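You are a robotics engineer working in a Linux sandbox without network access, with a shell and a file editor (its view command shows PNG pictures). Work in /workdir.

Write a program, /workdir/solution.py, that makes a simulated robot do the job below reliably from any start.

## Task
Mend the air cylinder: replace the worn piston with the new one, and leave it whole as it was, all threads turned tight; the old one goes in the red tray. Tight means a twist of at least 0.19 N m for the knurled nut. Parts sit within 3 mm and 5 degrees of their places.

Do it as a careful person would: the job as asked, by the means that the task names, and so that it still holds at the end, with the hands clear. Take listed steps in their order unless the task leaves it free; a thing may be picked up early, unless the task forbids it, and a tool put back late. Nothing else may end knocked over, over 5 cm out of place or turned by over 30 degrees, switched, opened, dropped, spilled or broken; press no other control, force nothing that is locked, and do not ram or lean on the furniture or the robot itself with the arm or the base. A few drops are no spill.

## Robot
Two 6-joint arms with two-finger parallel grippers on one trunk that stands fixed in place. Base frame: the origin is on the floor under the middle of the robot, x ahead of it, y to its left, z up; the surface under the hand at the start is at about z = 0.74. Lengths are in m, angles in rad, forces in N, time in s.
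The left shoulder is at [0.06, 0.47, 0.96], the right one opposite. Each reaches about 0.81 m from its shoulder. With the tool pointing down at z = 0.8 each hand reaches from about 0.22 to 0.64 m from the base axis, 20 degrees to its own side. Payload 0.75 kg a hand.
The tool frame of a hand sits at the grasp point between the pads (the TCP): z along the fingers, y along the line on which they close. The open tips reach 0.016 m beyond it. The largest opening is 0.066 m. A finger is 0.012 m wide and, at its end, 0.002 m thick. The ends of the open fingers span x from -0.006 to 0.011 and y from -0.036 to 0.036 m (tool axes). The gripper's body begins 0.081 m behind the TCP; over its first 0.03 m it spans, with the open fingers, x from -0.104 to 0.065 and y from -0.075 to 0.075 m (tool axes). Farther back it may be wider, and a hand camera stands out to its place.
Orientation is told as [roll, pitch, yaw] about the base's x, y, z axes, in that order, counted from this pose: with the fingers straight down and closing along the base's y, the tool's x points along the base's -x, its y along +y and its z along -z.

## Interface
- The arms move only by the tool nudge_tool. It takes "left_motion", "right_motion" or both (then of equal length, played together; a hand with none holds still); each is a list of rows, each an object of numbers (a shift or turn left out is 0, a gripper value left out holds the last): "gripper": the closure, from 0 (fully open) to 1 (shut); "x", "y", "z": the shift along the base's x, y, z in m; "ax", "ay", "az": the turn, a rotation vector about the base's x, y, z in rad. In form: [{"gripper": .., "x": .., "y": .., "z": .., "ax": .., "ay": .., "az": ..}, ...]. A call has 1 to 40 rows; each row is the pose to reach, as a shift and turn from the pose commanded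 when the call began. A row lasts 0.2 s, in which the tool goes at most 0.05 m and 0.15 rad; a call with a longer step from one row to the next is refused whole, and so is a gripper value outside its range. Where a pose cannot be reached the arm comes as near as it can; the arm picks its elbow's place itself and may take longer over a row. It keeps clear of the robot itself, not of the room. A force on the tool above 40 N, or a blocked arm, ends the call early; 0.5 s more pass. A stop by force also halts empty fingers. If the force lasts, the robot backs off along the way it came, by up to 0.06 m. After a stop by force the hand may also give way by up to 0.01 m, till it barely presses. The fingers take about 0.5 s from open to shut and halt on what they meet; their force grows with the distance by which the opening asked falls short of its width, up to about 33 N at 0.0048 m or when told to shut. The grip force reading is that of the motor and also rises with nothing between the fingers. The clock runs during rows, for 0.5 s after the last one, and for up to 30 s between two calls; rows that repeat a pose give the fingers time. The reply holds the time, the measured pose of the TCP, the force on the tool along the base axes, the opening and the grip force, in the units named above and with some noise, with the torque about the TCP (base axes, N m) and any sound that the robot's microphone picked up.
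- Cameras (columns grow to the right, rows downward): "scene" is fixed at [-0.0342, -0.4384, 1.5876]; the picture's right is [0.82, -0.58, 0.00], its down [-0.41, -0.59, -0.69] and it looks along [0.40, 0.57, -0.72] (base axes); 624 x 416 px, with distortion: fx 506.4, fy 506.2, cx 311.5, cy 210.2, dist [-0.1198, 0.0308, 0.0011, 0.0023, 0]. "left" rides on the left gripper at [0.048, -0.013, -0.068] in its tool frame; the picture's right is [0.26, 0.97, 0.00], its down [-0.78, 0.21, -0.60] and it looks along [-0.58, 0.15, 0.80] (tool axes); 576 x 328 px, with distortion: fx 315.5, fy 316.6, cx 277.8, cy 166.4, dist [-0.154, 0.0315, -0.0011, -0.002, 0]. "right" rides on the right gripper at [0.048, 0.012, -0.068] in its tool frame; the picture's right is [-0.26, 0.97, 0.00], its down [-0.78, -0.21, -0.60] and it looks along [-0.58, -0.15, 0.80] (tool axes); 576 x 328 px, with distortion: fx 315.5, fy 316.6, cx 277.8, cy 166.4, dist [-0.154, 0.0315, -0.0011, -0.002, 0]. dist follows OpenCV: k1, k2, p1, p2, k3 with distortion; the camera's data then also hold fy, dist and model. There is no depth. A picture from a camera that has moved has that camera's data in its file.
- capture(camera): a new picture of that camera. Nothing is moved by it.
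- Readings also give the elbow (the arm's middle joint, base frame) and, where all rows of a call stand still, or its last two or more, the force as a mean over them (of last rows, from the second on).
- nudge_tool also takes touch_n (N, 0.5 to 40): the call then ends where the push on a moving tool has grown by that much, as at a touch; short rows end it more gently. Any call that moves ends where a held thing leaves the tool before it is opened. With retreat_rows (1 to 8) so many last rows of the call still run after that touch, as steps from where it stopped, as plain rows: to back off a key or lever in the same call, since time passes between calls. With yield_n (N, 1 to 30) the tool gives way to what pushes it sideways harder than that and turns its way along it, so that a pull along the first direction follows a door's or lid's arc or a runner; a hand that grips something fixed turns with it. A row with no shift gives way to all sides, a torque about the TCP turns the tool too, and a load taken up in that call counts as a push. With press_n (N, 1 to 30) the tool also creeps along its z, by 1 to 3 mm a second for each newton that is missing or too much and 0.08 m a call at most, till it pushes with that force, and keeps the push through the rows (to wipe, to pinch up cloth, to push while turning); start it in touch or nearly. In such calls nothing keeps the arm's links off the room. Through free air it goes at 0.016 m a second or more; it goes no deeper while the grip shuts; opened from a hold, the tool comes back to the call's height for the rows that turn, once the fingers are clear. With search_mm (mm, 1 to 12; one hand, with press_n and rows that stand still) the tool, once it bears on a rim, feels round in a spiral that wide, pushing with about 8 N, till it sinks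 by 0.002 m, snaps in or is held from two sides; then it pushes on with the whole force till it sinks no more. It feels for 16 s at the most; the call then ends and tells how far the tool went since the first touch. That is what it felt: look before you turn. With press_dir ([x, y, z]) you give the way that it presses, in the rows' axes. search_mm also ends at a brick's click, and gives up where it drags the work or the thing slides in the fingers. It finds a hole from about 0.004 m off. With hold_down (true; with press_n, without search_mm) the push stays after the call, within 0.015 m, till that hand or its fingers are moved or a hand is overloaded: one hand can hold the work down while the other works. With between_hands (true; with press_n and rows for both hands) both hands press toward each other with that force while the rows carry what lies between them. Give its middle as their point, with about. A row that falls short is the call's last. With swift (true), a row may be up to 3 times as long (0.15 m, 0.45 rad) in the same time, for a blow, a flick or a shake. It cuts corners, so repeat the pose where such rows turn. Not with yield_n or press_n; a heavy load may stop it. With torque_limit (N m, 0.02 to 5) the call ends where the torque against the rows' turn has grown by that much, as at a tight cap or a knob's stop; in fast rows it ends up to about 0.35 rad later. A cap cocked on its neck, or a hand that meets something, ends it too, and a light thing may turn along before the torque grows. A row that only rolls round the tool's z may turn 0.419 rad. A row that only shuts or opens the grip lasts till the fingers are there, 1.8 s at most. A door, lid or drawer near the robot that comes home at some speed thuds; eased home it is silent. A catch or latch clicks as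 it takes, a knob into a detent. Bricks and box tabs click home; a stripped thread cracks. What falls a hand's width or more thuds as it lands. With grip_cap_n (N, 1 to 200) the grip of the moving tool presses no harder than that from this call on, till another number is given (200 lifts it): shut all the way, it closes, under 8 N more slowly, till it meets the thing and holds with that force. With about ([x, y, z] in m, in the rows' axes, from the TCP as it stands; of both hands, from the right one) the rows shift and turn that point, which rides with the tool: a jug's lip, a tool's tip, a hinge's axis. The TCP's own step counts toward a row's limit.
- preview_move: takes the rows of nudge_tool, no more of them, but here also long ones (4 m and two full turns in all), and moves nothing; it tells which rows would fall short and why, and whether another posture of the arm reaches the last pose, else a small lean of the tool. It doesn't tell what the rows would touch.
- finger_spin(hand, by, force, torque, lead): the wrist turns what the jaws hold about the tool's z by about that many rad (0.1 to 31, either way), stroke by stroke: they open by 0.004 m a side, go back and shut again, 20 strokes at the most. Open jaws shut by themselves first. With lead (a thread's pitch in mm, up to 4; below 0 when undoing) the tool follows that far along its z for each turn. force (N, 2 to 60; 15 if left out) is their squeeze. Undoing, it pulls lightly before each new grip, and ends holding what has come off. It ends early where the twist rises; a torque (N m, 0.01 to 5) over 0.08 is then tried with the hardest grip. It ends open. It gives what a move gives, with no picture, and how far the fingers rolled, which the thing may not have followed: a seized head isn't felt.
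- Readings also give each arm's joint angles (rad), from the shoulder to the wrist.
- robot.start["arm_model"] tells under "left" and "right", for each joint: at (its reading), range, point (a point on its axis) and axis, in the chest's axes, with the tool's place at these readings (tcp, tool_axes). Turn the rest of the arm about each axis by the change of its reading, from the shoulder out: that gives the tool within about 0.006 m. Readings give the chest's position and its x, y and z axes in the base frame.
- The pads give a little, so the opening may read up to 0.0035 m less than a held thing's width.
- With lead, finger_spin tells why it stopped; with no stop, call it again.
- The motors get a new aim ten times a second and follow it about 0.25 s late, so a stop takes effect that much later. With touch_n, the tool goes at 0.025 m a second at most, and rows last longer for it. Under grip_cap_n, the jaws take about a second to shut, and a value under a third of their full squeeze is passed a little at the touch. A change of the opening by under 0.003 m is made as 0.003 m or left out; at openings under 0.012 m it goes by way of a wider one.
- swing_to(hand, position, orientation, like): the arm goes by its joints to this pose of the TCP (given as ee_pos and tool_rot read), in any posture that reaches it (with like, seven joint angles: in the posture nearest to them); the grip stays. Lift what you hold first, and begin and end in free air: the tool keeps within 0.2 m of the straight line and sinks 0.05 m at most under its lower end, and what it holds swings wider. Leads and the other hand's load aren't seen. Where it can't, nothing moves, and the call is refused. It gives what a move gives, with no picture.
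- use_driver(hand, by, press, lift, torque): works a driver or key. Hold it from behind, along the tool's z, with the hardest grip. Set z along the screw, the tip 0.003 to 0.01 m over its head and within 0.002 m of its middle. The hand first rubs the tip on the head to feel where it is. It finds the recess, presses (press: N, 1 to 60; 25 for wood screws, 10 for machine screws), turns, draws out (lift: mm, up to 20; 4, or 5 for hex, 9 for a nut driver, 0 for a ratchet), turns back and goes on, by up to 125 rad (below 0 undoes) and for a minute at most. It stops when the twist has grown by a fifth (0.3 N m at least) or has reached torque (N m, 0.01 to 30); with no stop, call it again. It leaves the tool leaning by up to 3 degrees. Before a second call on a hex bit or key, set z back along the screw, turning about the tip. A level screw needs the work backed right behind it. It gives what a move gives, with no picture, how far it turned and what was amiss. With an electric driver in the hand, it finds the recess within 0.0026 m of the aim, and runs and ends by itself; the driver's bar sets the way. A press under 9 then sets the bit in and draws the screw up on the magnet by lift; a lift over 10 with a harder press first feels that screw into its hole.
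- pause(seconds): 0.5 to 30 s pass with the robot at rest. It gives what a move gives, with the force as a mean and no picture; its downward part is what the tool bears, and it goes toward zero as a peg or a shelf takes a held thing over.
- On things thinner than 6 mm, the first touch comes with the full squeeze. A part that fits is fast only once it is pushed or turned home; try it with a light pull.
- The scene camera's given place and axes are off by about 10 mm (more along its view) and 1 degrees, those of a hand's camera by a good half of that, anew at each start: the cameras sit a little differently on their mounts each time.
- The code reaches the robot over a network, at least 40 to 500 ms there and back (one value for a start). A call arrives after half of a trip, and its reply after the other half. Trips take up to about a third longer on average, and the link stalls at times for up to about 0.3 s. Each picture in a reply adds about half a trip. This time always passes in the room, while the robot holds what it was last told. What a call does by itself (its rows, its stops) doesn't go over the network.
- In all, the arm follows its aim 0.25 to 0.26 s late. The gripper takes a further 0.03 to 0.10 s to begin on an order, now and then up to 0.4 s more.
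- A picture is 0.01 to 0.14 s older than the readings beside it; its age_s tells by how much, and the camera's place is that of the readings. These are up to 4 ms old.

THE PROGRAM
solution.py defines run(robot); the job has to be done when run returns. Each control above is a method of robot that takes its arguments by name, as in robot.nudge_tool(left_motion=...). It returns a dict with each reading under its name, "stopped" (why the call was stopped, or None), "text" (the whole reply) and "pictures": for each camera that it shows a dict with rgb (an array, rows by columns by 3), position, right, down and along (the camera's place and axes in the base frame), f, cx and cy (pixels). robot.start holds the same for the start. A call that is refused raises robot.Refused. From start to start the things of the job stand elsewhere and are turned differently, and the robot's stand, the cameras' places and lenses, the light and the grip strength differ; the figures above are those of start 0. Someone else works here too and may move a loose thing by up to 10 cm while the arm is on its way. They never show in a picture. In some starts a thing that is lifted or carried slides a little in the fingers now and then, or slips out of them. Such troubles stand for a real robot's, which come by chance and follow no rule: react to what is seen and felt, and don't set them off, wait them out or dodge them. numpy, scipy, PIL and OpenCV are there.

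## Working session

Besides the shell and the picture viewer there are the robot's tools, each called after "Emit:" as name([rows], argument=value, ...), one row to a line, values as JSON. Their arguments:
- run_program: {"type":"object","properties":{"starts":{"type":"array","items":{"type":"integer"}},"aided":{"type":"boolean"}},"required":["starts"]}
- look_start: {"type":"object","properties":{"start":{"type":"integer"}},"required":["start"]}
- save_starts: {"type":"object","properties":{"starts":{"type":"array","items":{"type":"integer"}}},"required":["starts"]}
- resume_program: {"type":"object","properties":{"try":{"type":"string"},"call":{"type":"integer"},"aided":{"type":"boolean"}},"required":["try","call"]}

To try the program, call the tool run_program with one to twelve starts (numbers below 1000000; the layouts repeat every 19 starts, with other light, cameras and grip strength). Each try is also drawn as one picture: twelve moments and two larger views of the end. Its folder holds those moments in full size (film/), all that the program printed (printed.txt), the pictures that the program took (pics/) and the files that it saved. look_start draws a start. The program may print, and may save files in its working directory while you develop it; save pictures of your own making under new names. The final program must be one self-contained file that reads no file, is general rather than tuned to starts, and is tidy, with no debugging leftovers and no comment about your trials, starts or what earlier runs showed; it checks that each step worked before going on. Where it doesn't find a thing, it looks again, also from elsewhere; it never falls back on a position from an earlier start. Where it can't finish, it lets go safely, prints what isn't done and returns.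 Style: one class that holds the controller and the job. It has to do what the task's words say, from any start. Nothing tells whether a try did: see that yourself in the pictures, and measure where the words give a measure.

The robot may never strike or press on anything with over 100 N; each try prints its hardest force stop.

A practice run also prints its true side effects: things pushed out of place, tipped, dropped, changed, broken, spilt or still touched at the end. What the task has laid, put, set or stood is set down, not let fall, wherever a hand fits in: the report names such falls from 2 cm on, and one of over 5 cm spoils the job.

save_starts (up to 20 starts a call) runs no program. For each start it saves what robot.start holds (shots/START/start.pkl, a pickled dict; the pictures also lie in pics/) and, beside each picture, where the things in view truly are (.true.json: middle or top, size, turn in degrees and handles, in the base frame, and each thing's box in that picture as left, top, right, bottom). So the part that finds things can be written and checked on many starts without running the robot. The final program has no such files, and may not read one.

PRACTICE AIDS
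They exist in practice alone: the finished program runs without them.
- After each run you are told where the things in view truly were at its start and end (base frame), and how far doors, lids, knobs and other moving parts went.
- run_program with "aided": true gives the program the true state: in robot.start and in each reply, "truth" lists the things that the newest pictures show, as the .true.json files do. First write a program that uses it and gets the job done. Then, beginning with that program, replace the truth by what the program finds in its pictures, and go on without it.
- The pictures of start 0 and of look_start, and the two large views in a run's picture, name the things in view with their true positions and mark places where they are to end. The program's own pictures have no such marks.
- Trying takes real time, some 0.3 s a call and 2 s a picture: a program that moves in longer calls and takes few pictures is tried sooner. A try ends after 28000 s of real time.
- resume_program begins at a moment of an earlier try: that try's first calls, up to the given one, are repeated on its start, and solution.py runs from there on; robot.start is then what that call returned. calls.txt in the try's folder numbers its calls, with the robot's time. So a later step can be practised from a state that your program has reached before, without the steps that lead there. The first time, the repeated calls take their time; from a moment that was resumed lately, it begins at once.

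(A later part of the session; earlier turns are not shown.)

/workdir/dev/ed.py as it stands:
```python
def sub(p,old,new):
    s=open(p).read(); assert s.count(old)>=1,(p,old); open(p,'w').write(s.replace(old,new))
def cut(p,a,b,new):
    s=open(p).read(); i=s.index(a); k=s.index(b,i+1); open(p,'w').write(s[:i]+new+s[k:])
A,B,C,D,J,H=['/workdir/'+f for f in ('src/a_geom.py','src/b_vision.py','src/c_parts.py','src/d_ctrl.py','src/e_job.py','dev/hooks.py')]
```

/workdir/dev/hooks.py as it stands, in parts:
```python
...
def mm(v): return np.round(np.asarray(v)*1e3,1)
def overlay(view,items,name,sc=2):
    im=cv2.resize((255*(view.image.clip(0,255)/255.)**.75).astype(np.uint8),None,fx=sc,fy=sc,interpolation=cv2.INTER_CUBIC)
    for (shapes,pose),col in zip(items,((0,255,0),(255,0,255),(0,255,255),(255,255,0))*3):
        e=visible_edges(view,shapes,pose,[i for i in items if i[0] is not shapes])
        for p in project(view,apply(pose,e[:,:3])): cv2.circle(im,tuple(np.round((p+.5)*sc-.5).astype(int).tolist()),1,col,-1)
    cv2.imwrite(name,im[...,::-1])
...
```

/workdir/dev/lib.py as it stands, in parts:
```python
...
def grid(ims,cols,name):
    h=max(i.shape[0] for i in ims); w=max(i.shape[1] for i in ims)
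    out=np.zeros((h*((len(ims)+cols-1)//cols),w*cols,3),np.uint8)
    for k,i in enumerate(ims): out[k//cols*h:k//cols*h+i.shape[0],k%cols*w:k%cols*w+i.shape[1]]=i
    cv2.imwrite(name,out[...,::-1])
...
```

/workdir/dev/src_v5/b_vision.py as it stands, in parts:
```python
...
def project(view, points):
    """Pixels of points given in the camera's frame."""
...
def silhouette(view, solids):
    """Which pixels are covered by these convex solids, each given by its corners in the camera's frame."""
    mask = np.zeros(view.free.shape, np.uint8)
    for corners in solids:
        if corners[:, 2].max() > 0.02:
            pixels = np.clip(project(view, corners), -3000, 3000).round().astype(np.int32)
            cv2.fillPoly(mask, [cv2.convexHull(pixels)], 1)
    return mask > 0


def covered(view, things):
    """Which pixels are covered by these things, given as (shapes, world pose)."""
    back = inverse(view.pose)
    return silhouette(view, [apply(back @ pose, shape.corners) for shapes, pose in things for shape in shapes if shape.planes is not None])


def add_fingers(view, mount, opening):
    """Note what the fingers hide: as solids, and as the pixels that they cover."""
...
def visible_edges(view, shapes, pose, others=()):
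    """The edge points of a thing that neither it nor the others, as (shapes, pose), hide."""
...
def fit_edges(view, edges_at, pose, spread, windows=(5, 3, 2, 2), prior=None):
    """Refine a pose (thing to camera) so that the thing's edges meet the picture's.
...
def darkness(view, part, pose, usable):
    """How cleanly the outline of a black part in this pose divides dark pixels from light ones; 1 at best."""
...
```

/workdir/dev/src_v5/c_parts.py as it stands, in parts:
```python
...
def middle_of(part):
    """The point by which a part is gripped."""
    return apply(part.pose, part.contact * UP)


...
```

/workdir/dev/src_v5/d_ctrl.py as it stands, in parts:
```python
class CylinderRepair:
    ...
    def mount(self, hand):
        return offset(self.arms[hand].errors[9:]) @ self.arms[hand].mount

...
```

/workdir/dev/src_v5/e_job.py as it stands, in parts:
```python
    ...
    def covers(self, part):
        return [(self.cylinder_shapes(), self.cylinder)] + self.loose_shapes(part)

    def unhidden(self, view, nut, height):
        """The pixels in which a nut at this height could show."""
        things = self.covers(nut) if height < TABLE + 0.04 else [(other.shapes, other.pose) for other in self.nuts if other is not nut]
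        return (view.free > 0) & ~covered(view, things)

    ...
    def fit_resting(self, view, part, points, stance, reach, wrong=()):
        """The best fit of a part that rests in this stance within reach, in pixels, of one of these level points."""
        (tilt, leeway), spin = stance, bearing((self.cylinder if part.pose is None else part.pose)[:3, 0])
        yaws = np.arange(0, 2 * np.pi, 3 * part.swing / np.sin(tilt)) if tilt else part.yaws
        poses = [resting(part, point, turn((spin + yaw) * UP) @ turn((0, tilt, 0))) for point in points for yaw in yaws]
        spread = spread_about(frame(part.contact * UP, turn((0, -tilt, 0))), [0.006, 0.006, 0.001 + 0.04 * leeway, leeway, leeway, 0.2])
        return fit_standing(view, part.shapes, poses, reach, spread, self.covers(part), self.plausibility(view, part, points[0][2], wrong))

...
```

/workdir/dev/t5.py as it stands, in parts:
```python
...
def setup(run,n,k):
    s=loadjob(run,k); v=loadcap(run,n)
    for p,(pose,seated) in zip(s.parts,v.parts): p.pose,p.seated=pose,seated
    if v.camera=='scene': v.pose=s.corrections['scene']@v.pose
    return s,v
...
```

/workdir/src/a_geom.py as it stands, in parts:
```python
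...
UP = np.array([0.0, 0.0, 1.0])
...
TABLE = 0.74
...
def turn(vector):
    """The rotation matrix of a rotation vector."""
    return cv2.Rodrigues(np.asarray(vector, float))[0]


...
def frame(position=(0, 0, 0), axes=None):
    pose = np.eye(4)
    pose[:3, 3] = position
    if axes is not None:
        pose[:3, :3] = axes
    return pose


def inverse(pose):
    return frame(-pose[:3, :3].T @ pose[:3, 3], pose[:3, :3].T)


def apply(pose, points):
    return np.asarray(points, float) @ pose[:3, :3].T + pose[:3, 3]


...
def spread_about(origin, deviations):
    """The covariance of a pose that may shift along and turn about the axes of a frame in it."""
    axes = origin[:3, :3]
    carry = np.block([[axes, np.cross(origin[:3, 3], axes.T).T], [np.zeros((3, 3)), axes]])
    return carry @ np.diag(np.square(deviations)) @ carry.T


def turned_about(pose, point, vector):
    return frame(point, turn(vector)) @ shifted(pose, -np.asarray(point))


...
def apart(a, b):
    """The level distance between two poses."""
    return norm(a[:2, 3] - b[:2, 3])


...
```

```bash
cd /workdir; grep -n -B6 -A3 "^!! #212" runs/030_start18/dev.log | cut -c1-200; echo; sed -n 303,345p runs/030_start1/dev.log | cut -c1-200
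```

```text
66-  #196 r rise 0.015 pos -0.1 -0.5 13.3 | tilt 0.00 q7 -2.89 | lag 0 -4 -6 2 4 3 | F -0.4 -0.8 -1.0 Mz -0.02 | open 0.0238 32.8
67-!! #197 t=494.7 nudge_tool | stopped in row 9 (right hand): the held thing left the tool; the commanded pose is now the measured one
68-!! RECOVER the nut slipped out of the fingers | persist attempt pick rise rise move follow follow send
69-  #208 sight left True 0.75 345 0.1 -0.1 0.5 3.1 4.0 1.6
70- #208 near nut [(0.34, 21), (0.9, 56), (0.9, 56), (0.9, 56), (0.9, 56)] [-37.6  38.1   6.8] err [ 0.4  0.1 -0.7] tilt 0.1/0
71- #208 located nut left lean 0.01 [-36.9  37.4   0. ]
72:!! #212 t=530.4 nudge_tool | stopped in row 16 (left hand): the held thing left the tool; the commanded pose is now the measured one
73-  #213 l stroke -2.9 h=6.8 pos -16.3 -12.6 27.7 | tilt 0.02 q7 -2.09 | lag 0 0 -2 -2 2 -4 | F -0.6 0.3 -0.7 Mz 0.04 | open 0.0 25.6
74-!! RECOVER the fingers came off a nut | persist attempt pick unscrew stroke stroke
75-  #224 sight right True 0.87 195 0.3 0.0 0.2 -0.3 7.3 -0.6

!! RECOVER the right arm was held up | persist attempt run_on stroke stroke embrace move follow follow
  #725 sight right False 0.92 24 0.3 -0.7 -0.0 1.0 -0.0 -3.0
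 #725 near nut [(0.31, 19), (0.92, 56), (0.92, 56), (0.92, 56), (0.92, 56)] [37.9 38.2  7.1] err [-0.1  0.2 -0.4] tilt 0.2/0
 #725 located nut right lean 0.11 home
  #729 r stroke -2.9 h=7.5 pos 3.7 -0.3 29.2 | tilt 0.12 q7 -2.89 | lag 4 -2 20 0 2 -8 | F 2.3 1.6 2.2 Mz -0.03 | open 0.022 32.5
  #730 r rise 0.015 pos -0.9 -0.5 12.6 | tilt 0.12 q7 -2.89 | lag 0 1 -14 1 5 0 | F 2.7 1.9 -1.6 Mz -0.04 | open 0.022 33.0
  #731 r rise 0.030 pos 1.4 0.1 31.3 | tilt 0.16 q7 -2.89 | lag 1 -4 5 2 1 0 | F 2.6 2.1 -0.4 Mz 0.02 | open 0.0217 33.3
  #732 grip nut 0.73 43 13 contact [-7.5 -0.1  3.6] axis [-0.076 -0.017] at [37.5 36.7 57.1] err [-0.2  0.7  0.4] tilt 13.4/13 F [2.6, 2.1, -0.4]
  #737 grip nut 0.81 48 7 contact [-7.8 -0.1  4.1] axis [-0.059 -0.016] at [37.8 39.2 34.8] err [-0.4  0.   0.3] tilt 1.4/2 F [1.1, 0.5, 0.9]
  #737 sight right True 0.76 62 0.4 -0.5 -0.8 0.8 -1.5 -0.4
  pass_rim 0.014 0.007500000000000001
  #739 r rim 4 part [-0.6 -0.3  7.7] pos -0.6 -0.3 1.2 | tilt 0.06 q7 -0.05 | lag 0 11 -10 -1 3 -2 | F 0.9 0.9 8.0 Mz 0.02 | open 0.0205 33.1
  #745 r stroke 2.9 h=7.5 pos 12.4 -14.7 26.2 | tilt 0.12 q7 2.89 | lag 29 12 -3 10 4 6 | F 0.3 -3.1 1.4 Mz 0.02 | open 0.0 24.8
!! RECOVER the fingers came off a nut | persist attempt run_on stroke stroke
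  #753 sight right False 1.00 24 0.8 -0.3 0.3 0.0 -0.3 -0.4
 #753 near nut [(0.33, 20), (0.36, 22), (0.92, 56), (0.92, 56), (0.9, 55)] [37.8 39.2  7.7] err [-0.2  1.3  0.2] tilt 0.1/0
 #753 located nut right lean 0.11 home
  #757 r stroke -2.9 h=7.5 pos 0.1 -0.6 28.4 | tilt 0.11 q7 -2.90 | lag 0 4 4 2 -1 -4 | F 1.1 1.4 0.0 Mz -0.02 | open 0.0232 33.0
  #758 r rise 0.015 pos -0.4 -0.7 10.5 | tilt 0.11 q7 -2.90 | lag 1 -3 -4 0 1 2 | F -0.4 0.0 0.0 Mz 0.01 | open 0.0232 33.0
  #759 r rise 0.030 pos 0.2 -0.1 27.3 | tilt 0.13 q7 -2.90 | lag 0 -14 12 0 -7 0 | F -0.5 -1.0 -1.3 Mz 0.04 | open 0.0232 32.8
  #760 grip nut 0.65 39 13 contact [-0.5 -0.1  6. ] axis [ 0.048 -0.019] at [38.3 38.1 48.7] err [-0.3  0.7  0.2] tilt 4.6/6 F [-0.5, -1.0, -1.3]
  #765 grip nut 0.65 39 13 contact [-0.5 -0.   6.3] axis [ 0.059 -0.017] at [36.2 37.6 28.5] err [ 0.2  0.7 -0.2] tilt 9.2/8 F [0.8, 0.3, -1.2]
  #765 sight right False 0.81 43 1.1 -0.8 -0.4 1.0 0.5 -2.0
!! RECOVER the nut has tilted in the fingers | persist attempt run_on align
  #766 r rise 0.010 pos -1.5 -1.0 2.3 | tilt 0.09 q7 -0.04 | lag 0 -3 -17 0 6 0 | F -1.1 -0.5 -1.3 Mz -0.04 | open 0.0232 33.3
  #767 grip nut 0.70 42 13 contact [-0.5 -0.1  6.4] axis [ 0.056 -0.01 ] at [34.8 36.4 30.6] err [-0.2  0.7  0. ] tilt 8.5/8 F [-1.1, -0.5, -1.3]
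 #769 set_down nut [  94.9 -120.3  -98. ]
  #773 grip nut 0.75 46 7 contact [-0.7 -0.1  6.7] axis [-0.007 -0.01 ] at [  94.2 -121.3  -63.8] err [ 1.7  1.9 -0.4] tilt 3.7/3 F [-1.3, 0.1, -0.8]
  #774 r release z=-0.8 tip 0.01 pos 560.3 -210.1 757.5 | tilt 0.01 q7 -0.06 | lag 2 0 -2 -2 5 3 | F 0.7 0.7 3.5 Mz 0.0 | open 0.0232 33.0
 #781 near nut [(0.84, 52), (0.39, 30), (0.46, 32), (0.5, 42)] [  96.  -120.7  -99.1] err [ 1.9  1.3 -1.6] tilt 0.1/0
 #781 located nut right lean 0.11 home
  #784 r rise 0.030 pos -0.9 -0.6 27.3 | tilt 0.10 q7 -0.05 | lag 0 -7 -2 2 0 -1 | F -0.8 -0.4 -2.0 Mz -0.01 | open 0.0232 32.9
  #785 grip nut 0.64 39 13 contact [ 1.9 -0.   5.6] axis [-0.08   0.001] at [  96.1 -120.8  -71.3] err [ 0.9  1.1 -0.8] tilt 1.3/1 F [-0.8, -0.4, -2.0]
  #789 grip nut 0.64 39 13 contact [ 1.9 -0.   5.4] axis [-0.135 -0.003] at [36.6 38.4 33.4] err [-0.3  1.5  0.9] tilt 0.8/1 F [-3.0, -3.3, -1.1]
  #789 sight right False 0.80 41 0.8 -0.3 0.4 0.8 0.3 -2.1
  pass_rim 0.014 0.007500000000000001
  #791 r rim 3 part [ 0.  -0.1  8. ] pos 0.0 -0.1 1.5 | tilt 0.13 q7 -0.05 | lag 1 3 7 -1 -6 1 | F -1.1 -1.0 4.5 Mz 0.0 | open 0.0232 32.5
!! #796 t=1786.7 nudge_tool | stopped in row 13 (right hand): the torque grew by the amount asked; the commanded pose is now the measured one
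  #797 r stroke 2.9 h=6.8 pos -1.0 -0.2 22.1 | tilt 0.11 q7 0.87 | lag 0 -2 3 0 -2 3 | F -1.3 0.1 -0.4 Mz -0.01 | open 0.0232 33.0
  #801 r stroke 2.9 h=5.6 pos -0.3 -0.3 26.7 | tilt 0.12 q7 2.89 | lag -1 3 -6 2 6 6 | F 2.9 2.0 3.2 Mz 0.04 | open 0.0232 33.3
  #807 r stroke 2.9 h=4.4 pos -0.3 -0.1 24.4 | tilt 0.11 q7 2.90 | lag 0 -9 11 0 -7 5 | F -1.2 -1.6 -0.3 Mz -0.01 | open 0.0232 32.8
  #811 r stroke 2.9 h=3.3 pos -0.4 0.1 23.6 | tilt 0.11 q7 2.89 | lag -1 -4 0 1 4 8 | F -0.4 -0.3 -0.4 Mz -0.01 | open 0.0232 32.5
  #815 r stroke 2.9 h=2.1 pos -0.3 -0.2 23.0 | tilt 0.11 q7 2.89 | lag 0 -2 -5 0 7 11 | F 4.7 3.4 0.2 Mz 0.02 | open 0.0232 32.9
```

```bash
cd /workdir; sed -n 44,110p runs/030_start1/dev.log | grep -v "stroke\|rise\|sight" | cut -c1-170; echo; grep -n -B28 -A12 "not to be found" runs/030_start18/dev.log | grep -v "stroke\|rise\|sight" | cut -c1-170
```

```text
 #135 near nut [(0.0, 0), (0.0, 0), (0.0, 0), (0.0, 0)] None NONE err [-84.7   0.9  -3.5] tilt 0.0/90
 #135 scan right nut [] None 
 #140 scan right nut [] [  99.9 -110.3  -98. ] err [-0.1  0.7 -3.5] tilt 0.0/90
 #143 near nut [(0.34, 21), (0.51, 42), (0.49, 31), (0.33, 31)] None NONE err [-0.1  0.7 -3.5] tilt 0.0/90
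 #143 scan right nut [] None 
 #145 scan scene nut [] [-113.4  -85.3  -98. ] err [ -75.4 -123.3  -97.5] tilt 0.0/0
 #149 near nut [(0.0, 0), (0.0, 0), (0.0, 0), (0.0, 0)] None NONE err [ -75.4 -123.3  -97.5] tilt 0.0/0
 #149 scan right nut [] None 
 #149 scan left nut [] [ 191.6 -241.4  -98. ] err [  91.6 -130.4   -3.5] tilt 0.0/90
 #153 near nut [(0.0, 0), (0.0, 0), (0.0, 0), (0.0, 0)] None NONE err [  91.6 -130.4   -3.5] tilt 0.0/90
 #153 scan right nut [] None 
 #157 scan right nut [] [ -5.1 -20.3   0. ] err [-43.1  17.7   0.5] tilt 0.0/0
 #160 near nut [(0.0, 0), (0.0, 0), (0.0, 0), (0.0, 0), (0.0, 0), (0.0, 0), (0.0, 0), (0.0, 0), (0.0, 0), (0.0, 0), (0.0, 0), (0.0, 0), (0.0, 0)] None NONE err [-43.1  17
 #160 scan right nut [] [ 9.9 12.2  0. ] err [-28.1 -25.8   0.5] tilt 0.0/0
 #164 near nut [(0.0, 0), (0.0, 0), (0.0, 0), (0.0, 0), (0.0, 0), (0.0, 0), (0.0, 0), (0.0, 0), (0.0, 0), (0.0, 0), (0.53, 15), (0.0, 0), (0.0, 0)] None NONE err [-28.1 -
 #164 scan right nut [] None 
 #168 scan right nut [] [-0.1 -0.3  0. ] err [-38.1  37.7   0.5] tilt 0.0/0
 #171 near nut [(0.0, 0), (0.0, 0), (0.0, 0), (0.0, 0), (0.0, 0), (0.0, 0), (0.0, 0), (0.0, 0), (0.0, 0), (0.82, 24), (0.0, 0), (0.0, 0), (0.0, 0)] None NONE err [-38.1  
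 #171 scan right nut [] [ 74.9 359.7 -98. ] err [ 36.9 321.7 -97.5] tilt 0.0/0
 #178 near nut [(0.15, 15), (0.31, 18), (0.2, 24), (0.19, 19)] None NONE err [ 36.9 321.7 -97.5] tilt 0.0/0
 #178 scan left nut [] None 
 #186 scan right nut [] [ 26.6 281.3 -98. ] err [-11.4 243.3 -97.5] tilt 0.0/0
 #193 near nut [(0.25, 18), (0.3, 30), (0.21, 17), (0.0, 0)] None NONE err [-11.4 243.3 -97.5] tilt 0.0/0
 #193 scan left nut [] [ 14.9 269.7 -98. ] err [-23.1 231.7 -97.5] tilt 0.0/0
 #198 near nut [(0.0, 0), (0.0, 0), (0.0, 0), (0.0, 0)] None NONE err [-23.1 231.7 -97.5] tilt 0.0/0
 #198 scan left nut [] [ -0.1 144.7 -98. ] err [ 37.9 106.7 -97.5] tilt 0.0/0
 #202 near nut [(0.0, 0), (0.0, 0), (0.0, 0), (0.0, 0)] None NONE err [ 37.9 106.7 -97.5] tilt 0.0/0
 #202 scan left nut [] None 
 #209 scan right nut [] None 
 #212 scan right nut [] None 
 #215 scan right nut [] None 
!! RECOVER the nut is not to be found | persist attempt locate locate
 #222 near nut [(0.0, 0), (0.0, 0), (0.0, 0), (0.0, 0)] None NONE err [-84.7   0.9  -3.5] tilt 0.0/90
 #222 scan right nut [] [  99.9 -114.1  -98. ] err [-0.1 -3.1 -3.5] tilt 0.0/90
 #227 near nut [(0.39, 24), (0.56, 45), (0.52, 32), (0.31, 26)] None NONE err [-0.1 -3.1 -3.5] tilt 0.0/90
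 #227 scan right nut [] None 
 #232 scan right nut [] None 
 #234 scan scene nut [] [  8.3 -38.7   0. ] err [-29.7  -0.7   0.5] tilt 0.0/0
 #238 near nut [(0.15, 8), (0.16, 9), (0.22, 12), (0.16, 9), (0.16, 9), (0.0, 0), (0.0, 0), (0.0, 0), (0.0, 0), (0.0, 0), (0.36, 25), (0.35, 21), (0.0, 0)] None NONE err 
 #238 scan right nut [] [ 12.4 -12.8   0. ] err [-25.6  25.2   0.5] tilt 0.0/0
 #242 near nut [(0.21, 7), (0.22, 7), (0.2, 6), (0.16, 4), (0.21, 5), (0.0, 0), (0.0, 0), (0.0, 0), (0.0, 0), (0.0, 0), (0.18, 25), (0.0, 0), (0.0, 0)] None NONE err [-25
 #242 scan right nut [] [-7.3 17.  -0. ] err [ 30.7 -21.    0.5] tilt 0.0/0
 #247 near nut [(0.17, 8), (0.15, 7), (0.18, 9), (0.21, 10), (0.15, 7), (0.0, 0), (0.0, 0), (0.0, 0), (0.0, 0), (0.0, 0), (0.0, 0), (0.0, 0), (0.0, 0)] None NONE err [ 30
 #247 scan right nut [] None 
 #247 scan left nut [] None 
 #252 scan right nut [] [ -5.1 -20.3   0. ] err [-43.1  17.7   0.5] tilt 0.0/0
 #256 near nut [(0.13, 8), (0.16, 10), (0.11, 7), (0.15, 9), (0.14, 8), (0.0, 0), (0.0, 0), (0.0, 0), (0.0, 0), (0.0, 0), (0.0, 0), (0.0, 0), (0.0, 0)] None NONE err [-43
 #256 scan right nut [] None 
 #261 scan right nut [] [-0.1 -0.3  0. ] err [-38.1  37.7   0.5] tilt 0.0/0
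 #264 near nut [(0.0, 0), (0.0, 0), (0.0, 0), (0.0, 0), (0.0, 0), (0.0, 0), (0.0, 0), (0.0, 0), (0.0, 0), (0.0, 0), (0.28, 4), (0.0, 0), (0.0, 0)] None NONE err [-38.1  3
 #264 scan right nut [] [ 72.4 359.7 -98. ] err [ 34.4 321.7 -97.5] tilt 0.0/0
 #271 near nut [(0.17, 15), (0.26, 26), (0.3, 26), (0.11, 22)] None NONE err [ 34.4 321.7 -97.5] tilt 0.0/0
 #271 scan left nut [] None 
 #279 scan right nut [] [ 26.2 279.7 -98. ] err [-11.8 241.7 -97.5] tilt 0.0/0
 #286 near nut [(0.23, 17), (0.24, 29), (0.22, 19), (0.0, 0)] None NONE err [-11.8 241.7 -97.5] tilt 0.0/0
 #286 scan left nut [] [ 14.9 269.7 -98. ] err [-23.1 231.7 -97.5] tilt 0.0/0
 #291 near nut [(0.0, 0), (0.0, 0), (0.0, 0), (0.0, 0)] None NONE err [-23.1 231.7 -97.5] tilt 0.0/0
 #291 scan left nut [] [ -0.1 144.7 -98. ] err [ 37.9 106.7 -97.5] tilt 0.0/0
 #295 near nut [(0.0, 0), (0.0, 0), (0.12, 11), (0.0, 0)] None NONE err [ 37.9 106.7 -97.5] tilt 0.0/0

262- #632 near nut [(0.92, 57), (0.9, 56), (0.9, 56), (0.37, 23), (0.37, 23)] [-38.2  38.1   0.3] err [-0.2  0.1 -0.2] tilt 0.1/0
263- #632 located nut right lean 0.00 [-37.8  38.2   0.6]
264- #636 near nut [(0.82, 51), (0.0, 0), (0.0, 0), (0.0, 0)] [  90.7 -190.4  -98.3] err [-1.3 -0.4 -0.8] tilt 0.0/0
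265- #636 located nut right lean 0.00 home
267-  #640 grip nut 0.76 47 7 contact [ 1.4 -0.   4.4] axis [-0.015 -0.004] at [  91.1 -191.3  -68.8] err [-1.8 -1.2  0.7] tilt 1.1/1 F [2.7, 2.2, -1.6]
268-!! #641 t=1492.8 nudge_tool | stopped in row 7 (right hand): the held thing left the tool; the commanded pose is now the measured one
270- #647 near nut [(0.0, 0), (0.0, 0), (0.0, 0), (0.0, 0)] None NONE err [-1.  -1.1 -0.5] tilt 0.0/0
271- #647 scan right nut [] None 
272- #651 scan right nut [] [  92.8 -191.3  -98. ] err [ 0.8 -0.3 -0.5] tilt 0.0/0
273- #654 near nut [(0.0, 0), (0.0, 0), (0.0, 0), (0.0, 0)] None NONE err [ 0.8 -0.3 -0.5] tilt 0.0/0
274- #654 scan right nut [] None 
275- #656 scan scene nut [] [  90.  -251.3  -98. ] err [ -2.  -60.3  -0.5] tilt 0.0/0
276- #660 near nut [(0.0, 0), (0.0, 0), (0.0, 0), (0.0, 0)] None NONE err [ -2.  -60.3  -0.5] tilt 0.0/0
277- #660 scan right nut [] None 
278- #660 scan left nut [] None 
279- #664 scan right nut [] None 
280- #667 scan right nut [] None 
281- #670 scan right nut [] None 
282- #673 scan right nut [] None 
283- #676 scan right nut [] None 
284- #679 scan right nut [] None 
285:!! RECOVER the nut is not to be found | persist attempt locate locate
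286- #685 near nut [(0.95, 59), (0.39, 29), (0.64, 40), (0.43, 36)] [  91.7 -191.9  -98.2] err [-0.3 -0.9 -0.7] tilt 0.0/0
287- #685 located nut right lean 0.00 [  91.  -192.1  -98. ]
289-  #689 grip nut 0.77 47 7 contact [2.  0.  5.7] axis [-0.018  0.002] at [  92.3 -191.3  -68.9] err [-1.5 -1.3  0.6] tilt 1.0/0 F [2.5, 1.7, -1.5]
290- #691 set_down nut [  88.8 -191.3  -98. ]
291-  #693 grip nut 0.75 46 7 contact [2.  0.  5.7] axis [-0.019  0.003] at [  90.2 -191.5  -63.3] err [-0.8 -0.5  0.2] tilt 0.2/1 F [1.7, 1.6, -0.9]
292-  #694 r release z=0.6 tip 0.00 pos 531.9 -259.5 757.9 | tilt 0.02 q7 -0.02 | lag 1 10 -3 -1 1 1 | F 0.1 -0.6 1.7 Mz 0.03 | open 0.0232 33.0
293- #698 near nut [(0.89, 55), (0.0, 0), (0.0, 0), (0.0, 0)] [  89.4 -191.4  -98.4] err [-0.6 -0.4 -0.9] tilt 0.0/0
294- #698 located nut right lean 0.00 home
296-  #702 grip nut 0.77 47 7 contact [ 2.5 -0.1  5.7] axis [-0.023 -0.006] at [  88.7 -191.9  -69.1] err [-0.1 -0.8  0.4] tilt 1.5/0 F [0.8, 0.1, -1.6]
297-  #706 grip nut 0.77 47 7 contact [ 2.7 -0.   5.5] axis [-0.031 -0.007] at [ 36.8 -38.8  31.6] err [-1.1 -0.8  1.1] tilt 0.6/1 F [-1.9, -2.3, -0.3]
```

```bash
cd /workdir; cat > /tmp/v.py <<'E'
exec(open('/workdir/dev/t5.py').read())
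ims=[]
for run,n,k in (('030_start1',143,1),('030_start1',227,1),('030_start18',647,6),('030_start18',654,6),('030_start18',660,6),('030_start18',685,6)):
    s,v=setup(run,n,k)
    ims.append(overlay(v,[],None,1))
grid(ims,2,'/tmp/v.png')
E
python3 /tmp/v.py
```

```text
(no output)
```

View /tmp/v.png

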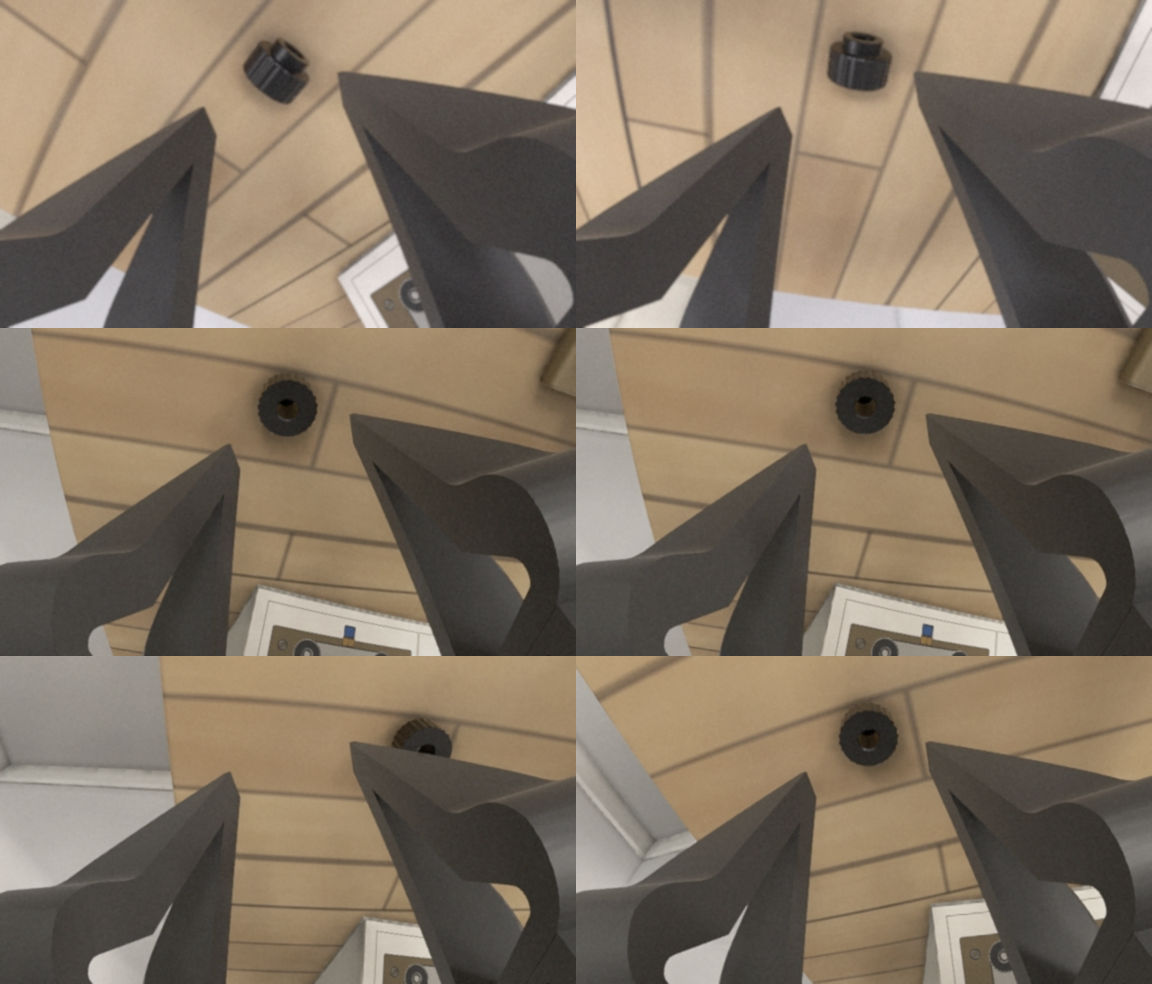

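```bash
cd /workdir; cat > /tmp/v.py <<'E'
exec(open('/workdir/dev/t5.py').read())
ims=[]
for run,n,k,i in (('030_start1',143,1,0),('030_start1',227,1,0),('030_start18',647,6,3),('030_start18',654,6,3)):
    s,v=setup(run,n,k)
    p=min(s.nuts,key=lambda p:apart(p.pose,v.tool)); p.dropped=True
    u=s.unhidden(v,p,TABLE); print(u.mean(),v.free.mean())
    for sh,P in s.covers(p):
        c=covered(v,[(sh,P)]).mean()
        if c: print('  ',len(sh),mm(P[:3,3]),c)
    fits=[s.fit_resting(v,p,[np.r_[middle_of(p)[:2],TABLE]],st,50) for st in p.stances]; print(FITS[-4:])
    f=max(fits,key=merit)
    im=overlay(v,[(p.shapes,f.pose)],None,4); ims.append(im[0:600,800:1500])
grid(ims[:2],2,'/tmp/v.png')
E
python3 /tmp/v.py
```

```text
0.46901994410569103 0.46901994410569103
[(np.float64(0.34), 24, 0.56), (np.float64(0.53), 43, 0.66), (np.float64(0.55), 34, 0.85), (np.float64(0.32), 30, 0.65)]
0.46901994410569103 0.46901994410569103
[(np.float64(0.41), 25, 0.8), (np.float64(0.56), 45, 0.68), (np.float64(0.51), 38, 0.92), (np.float64(0.29), 27, 0.63)]
0.14172594850948508 0.49406122967479676
   13 [441.2 -68.7 838. ] 0.007907774390243903
   2 [441.3 -68.7 769.6] 0.48149559620596205
[(0.0, 0, 0.0), (0.0, 0, 0.0), (0.0, 0, 0.0), (0.0, 0, 0.0)]
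0.13987868394308944 0.49406122967479676
   13 [441.2 -68.7 838. ] 0.006960323509485095
   2 [441.3 -68.7 769.6] 0.5164189532520326
[(0.0, 0, 0.0), (0.0, 0, 0.0), (0.0, 0, 0.0), (0.0, 0, 0.0)]
```

View /tmp/v.png

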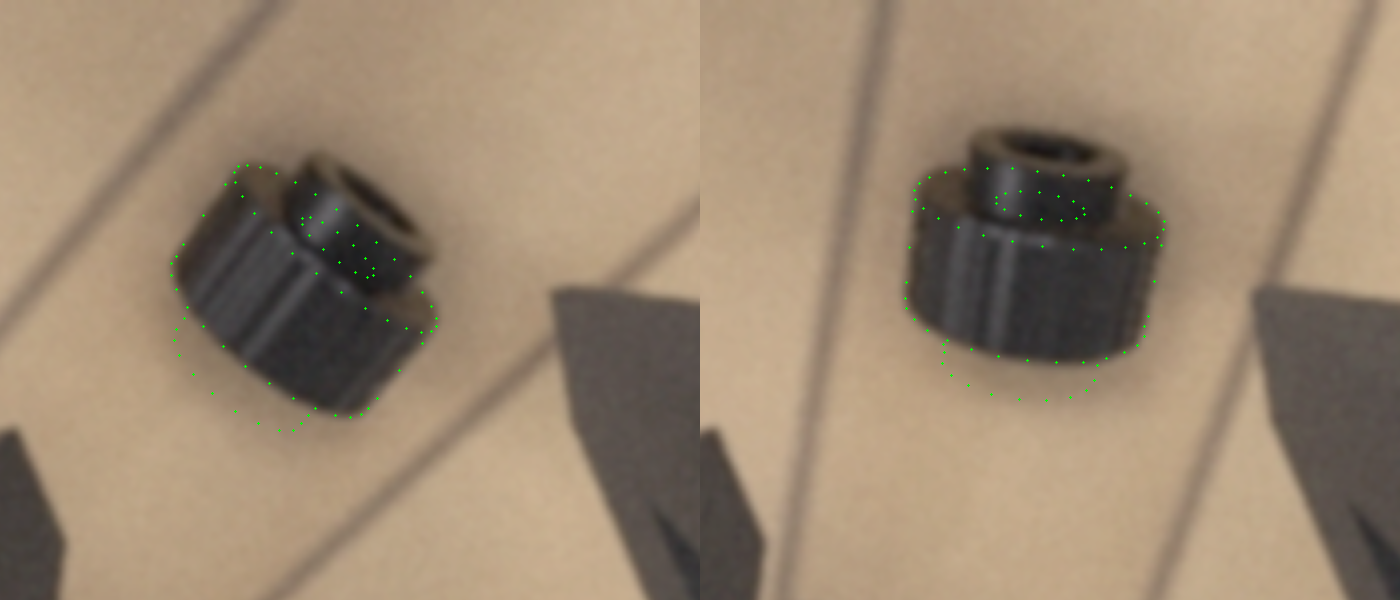

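```bash
cd /workdir; python3 - <<'E'
exec(open('/workdir/dev/ed.py').read())
cut(B,'''        if corners[:, 2].max() > 0.02:''','''    return mask > 0''','''        ahead, behind = corners[corners[:, 2] > 0.01, None], corners[corners[:, 2] <= 0.01]
        if len(ahead):
            cuts = ahead + (behind - ahead) * (ahead[..., 2:] - 0.01) / (ahead - behind)[..., 2:]
            pixels = project(view, np.r_[ahead[:, 0], cuts.reshape(-1, 3)])
            cv2.fillPoly(mask, [cv2.convexHull(pixels.round().astype(np.int32))], 1)
''')
E
cat > /tmp/v.py <<'E'
exec(open('/workdir/dev/t5.py').read())
ims=[]
for run,n,k,i in (('030_start1',143,1,0),('030_start1',227,1,0),('030_start18',647,6,3),('030_start18',654,6,3)):
    s,v=setup(run,n,k)
    p=min(s.nuts,key=lambda p:apart(p.pose,v.tool)); p.dropped=True
    old=v.free.copy(); v.free[:]=1; add_fingers(v,s.mount(v.camera),v.opening); print('mask',old.mean(),v.free.mean(),(old!=v.free).mean())
    u=s.unhidden(v,p,TABLE); print(u.mean(),v.free.mean())
    fits=[s.fit_resting(v,p,[np.r_[middle_of(p)[:2],TABLE]],st,50) for st in p.stances]; print(FITS[-4:])
    f=max(fits,key=merit)
    if k==1:
        P=turned_about(f.place,apply(f.place,p.contact*UP),np.pi*UP); back=inverse(v.pose)
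        g=fit_edges(v,lambda q:visible_edges(v,p.shapes,q),back@P,spread_about(frame(p.contact*UP,turn((0,-np.pi/2,0))),[.006,.006,.0015,.012,.012,.2]))
        print('flipped',g.score,g.count,darkness(v,p,v.pose@g.pose,u)); f=g
    im=overlay(v,[(p.shapes,f.pose)],None,4); ims.append(im[0:600,800:1500])
grid(ims[:2],2,'/tmp/v.png')
E
python3 /tmp/v.py
```

```text
mask 0.46901994410569103 0.46901994410569103 0.0
0.46901994410569103 0.46901994410569103
[(np.float64(0.34), 24, 0.56), (np.float64(0.53), 43, 0.66), (np.float64(0.55), 34, 0.85), (np.float64(0.32), 30, 0.65)]
flipped 0.6794871794871795 53 0.930746057905866
mask 0.46901994410569103 0.46901994410569103 0.0
0.46901994410569103 0.46901994410569103
[(np.float64(0.41), 25, 0.8), (np.float64(0.56), 45, 0.68), (np.float64(0.51), 38, 0.92), (np.float64(0.29), 27, 0.63)]
flipped 0.6923076923076923 54 0.9288182846251926
mask 0.49406122967479676 0.49406122967479676 0.0
0.49025025406504064 0.49406122967479676
[(np.float64(0.85), 53, 0.87), (np.float64(0.37), 33, 0.61), (np.float64(0.62), 39, 0.78), (np.float64(0.36), 30, 0.81)]
mask 0.49406122967479676 0.49406122967479676 0.0
0.49043550982384826 0.49406122967479676
[(np.float64(0.9), 56, 0.87), (np.float64(0.38), 33, 0.64), (np.float64(0.69), 42, 0.82), (np.float64(0.4), 34, 0.82)]
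```

View /tmp/v.png

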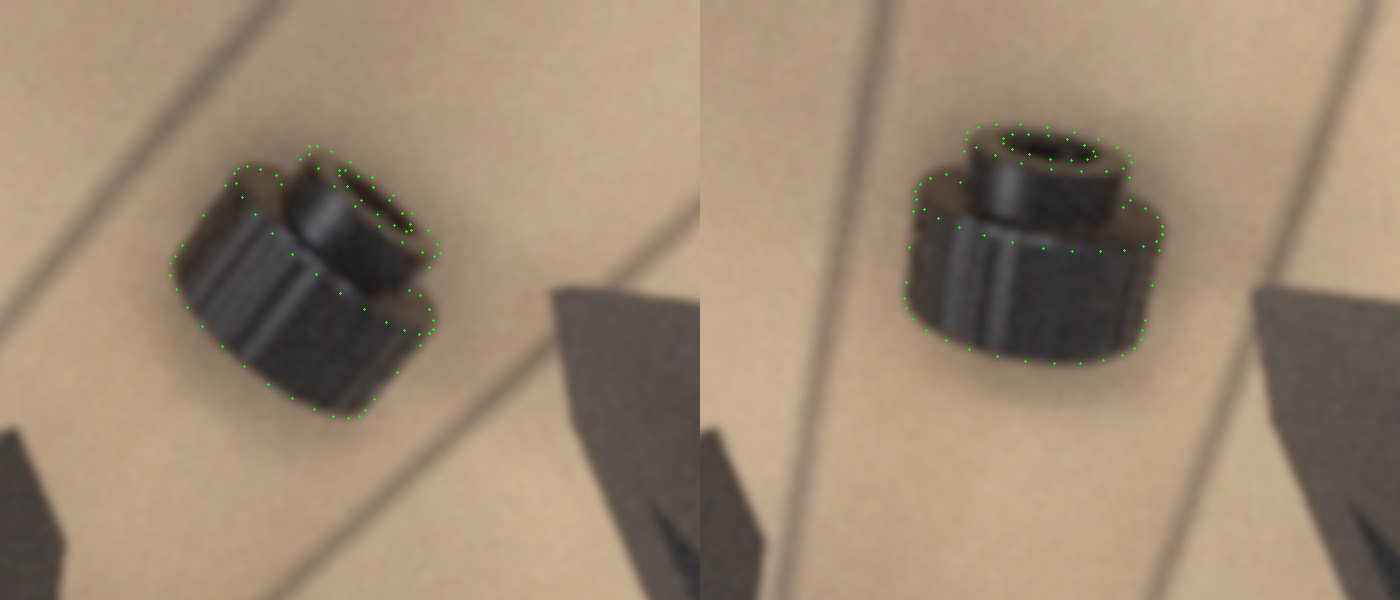

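```bash
cd /workdir; python3 dev/tight.py 030_start10 030_start7 | cut -c1-130; for s in 0 1 4 6 7 8 9 10 12 16 18; do python3 - $s <<'E'
import sys,re
L=open('/workdir/runs/030_start%s/dev.log'%sys.argv[1]).read().split('tightening the nuts')[1].split('\n')
o=[]
for i,l in enumerate(L):
    if l.startswith(' tightened') and l.split()[2]!='0.13':
        f=[float(x.split(':')[1].split('/')[0]) for x in L[i+1].split()]; o.append('%.2f(%.1f)'%(max(f),float(l.split()[3])))
F=[float(l.split()[-1]) for l in L if ' stroke ' in l]
print(sys.argv[1],'grip %.0f'%(sum(F)/len(F)),*o)
E
done
```

```text
--- 030_start10
0 r 0.01 0.13 gave 201 nut [83.0] [-117.0] 200 .06 .11 .08 .24
1 r 0.00 0.13 gave 178 nut [81.0] [-96.0] 177 .07 .06 .10 .13
2 r 0.00 0.13 gave 178 nut [79.0] [-99.0] 178 .06 .05 .09 .14
3 r 0.00 0.13 gave 185 nut [86.0] [-105.0] 191 .05 .02 .03 .15
0 r 0.00 0.3 gave  22 nut [-117.0] [-117.0] 0 .30 .30 .23 .11 .25
1 r 0.01 0.3 gave  18 nut [-96.0] [-109.0] 13 .16 .21 .29 .38
2 r 0.00 0.3 gave  22 nut [-99.0] [-109.0] 10 .19 .18 .17 .24 .30
3 r 0.00 0.3 gave  13 nut [-105.0] [-112.0] 7 .19 .26 .30
0 r 0.00 0.3 gave   4 nut [-117.0] [-117.0] 0 .36
1 r 0.00 0.3 gave  18 nut [-109.0] [-110.0] 1 .24 .19 .17 .30
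2 r 0.00 0.3 gave   4 nut [-109.0] [-110.0] 1 .33
3 r 0.00 0.3 gave  18 nut [-112.0] []  .15 .14 .29 .36
--- 030_start7
0 r 0.00 0.13 gave 208 nut [77.0] [-133.0] 210 .05 .04 .06 .17
1 l 0.00 0.13 gave 217 nut [85.0] [-133.0] 218 .06 .10 .11 .13
2 l 0.00 0.13 gave 185 nut [-130.0] [43.0] 187 .06 .03 .07 .19
3 r 0.16 0.13 gave 197 nut [48.0] [-154.0] 202 .07 .06 .06 .21
0 r 0.00 0.3 gave   4 nut [-133.0] [-135.0] 2 .37
1 l 0.00 0.3 gave  22 nut [-133.0] [-143.0] 10 .17 .07 .18 .28 .33
2 l 0.00 0.3 gave  18 nut [43.0] [35.0] 8 .10 .22 .30 .36
3 r 0.16 0.3 gave  22 nut [-154.0] [-164.0] 10 .19 .24 .26 .29 .34
0 r 0.00 0.3 gave   4 nut [-135.0] [-135.0] 0 .37
1 l 0.00 0.3 gave   4 nut [-143.0] [-144.0] 1 .30
2 l 0.00 0.3 gave  18 nut [35.0] [35.0] 0 .25 .14 .21 .33
3 r 0.16 0.3 gave  18 nut [-164.0] []  .27 .19 .17 .24
0 grip 33 0.36(0.4) 0.33(0.5) 0.38(0.2) 0.37(0.2) 0.30(0.3) 0.33(0.1) 0.37(0.2) 0.34(0.2)
1 grip 33 0.35(0.2) 0.31(0.2) 0.35(0.3) 0.36(0.2)
4 grip 33 0.32(0.2) 0.37(0.3) 0.35(0.2) 0.35(0.4)
6 grip 33 0.30(0.2) 0.35(0.2) 0.32(0.2) 0.33(0.2)
7 grip 33 0.37(0.1) 0.33(0.4) 0.36(0.3) 0.34(0.4) 0.37(0.1) 0.30(0.1) 0.33(0.3) 0.27(0.3)
8 grip 33 0.41(0.4) 0.36(0.5) 0.36(0.4) 0.32(0.3) 0.28(0.3) 0.36(0.1) 0.28(0.3) 0.32(0.3)
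9 grip 33 0.34(0.2) 0.31(0.3) 0.33(0.2) 0.32(0.3)
10 grip 33 0.30(0.4) 0.38(0.3) 0.30(0.4) 0.30(0.2) 0.36(0.1) 0.30(0.3) 0.33(0.1) 0.36(0.3)
12 grip 33 0.31(0.2) 0.37(0.3) 0.33(0.2) 0.32(0.4)
16 grip 33 0.35(0.1) 0.31(0.2) 0.34(0.3) 0.36(0.2)
18 grip 33 0.36(0.4) 0.29(0.5) 0.33(0.3) 0.30(0.3) 0.30(0.3) 0.36(0.1) 0.36(0.4) 0.32(0.3) 0.31(0.1) 0.37(0.1) 0.27(0.3) 0.37(0.4)
```

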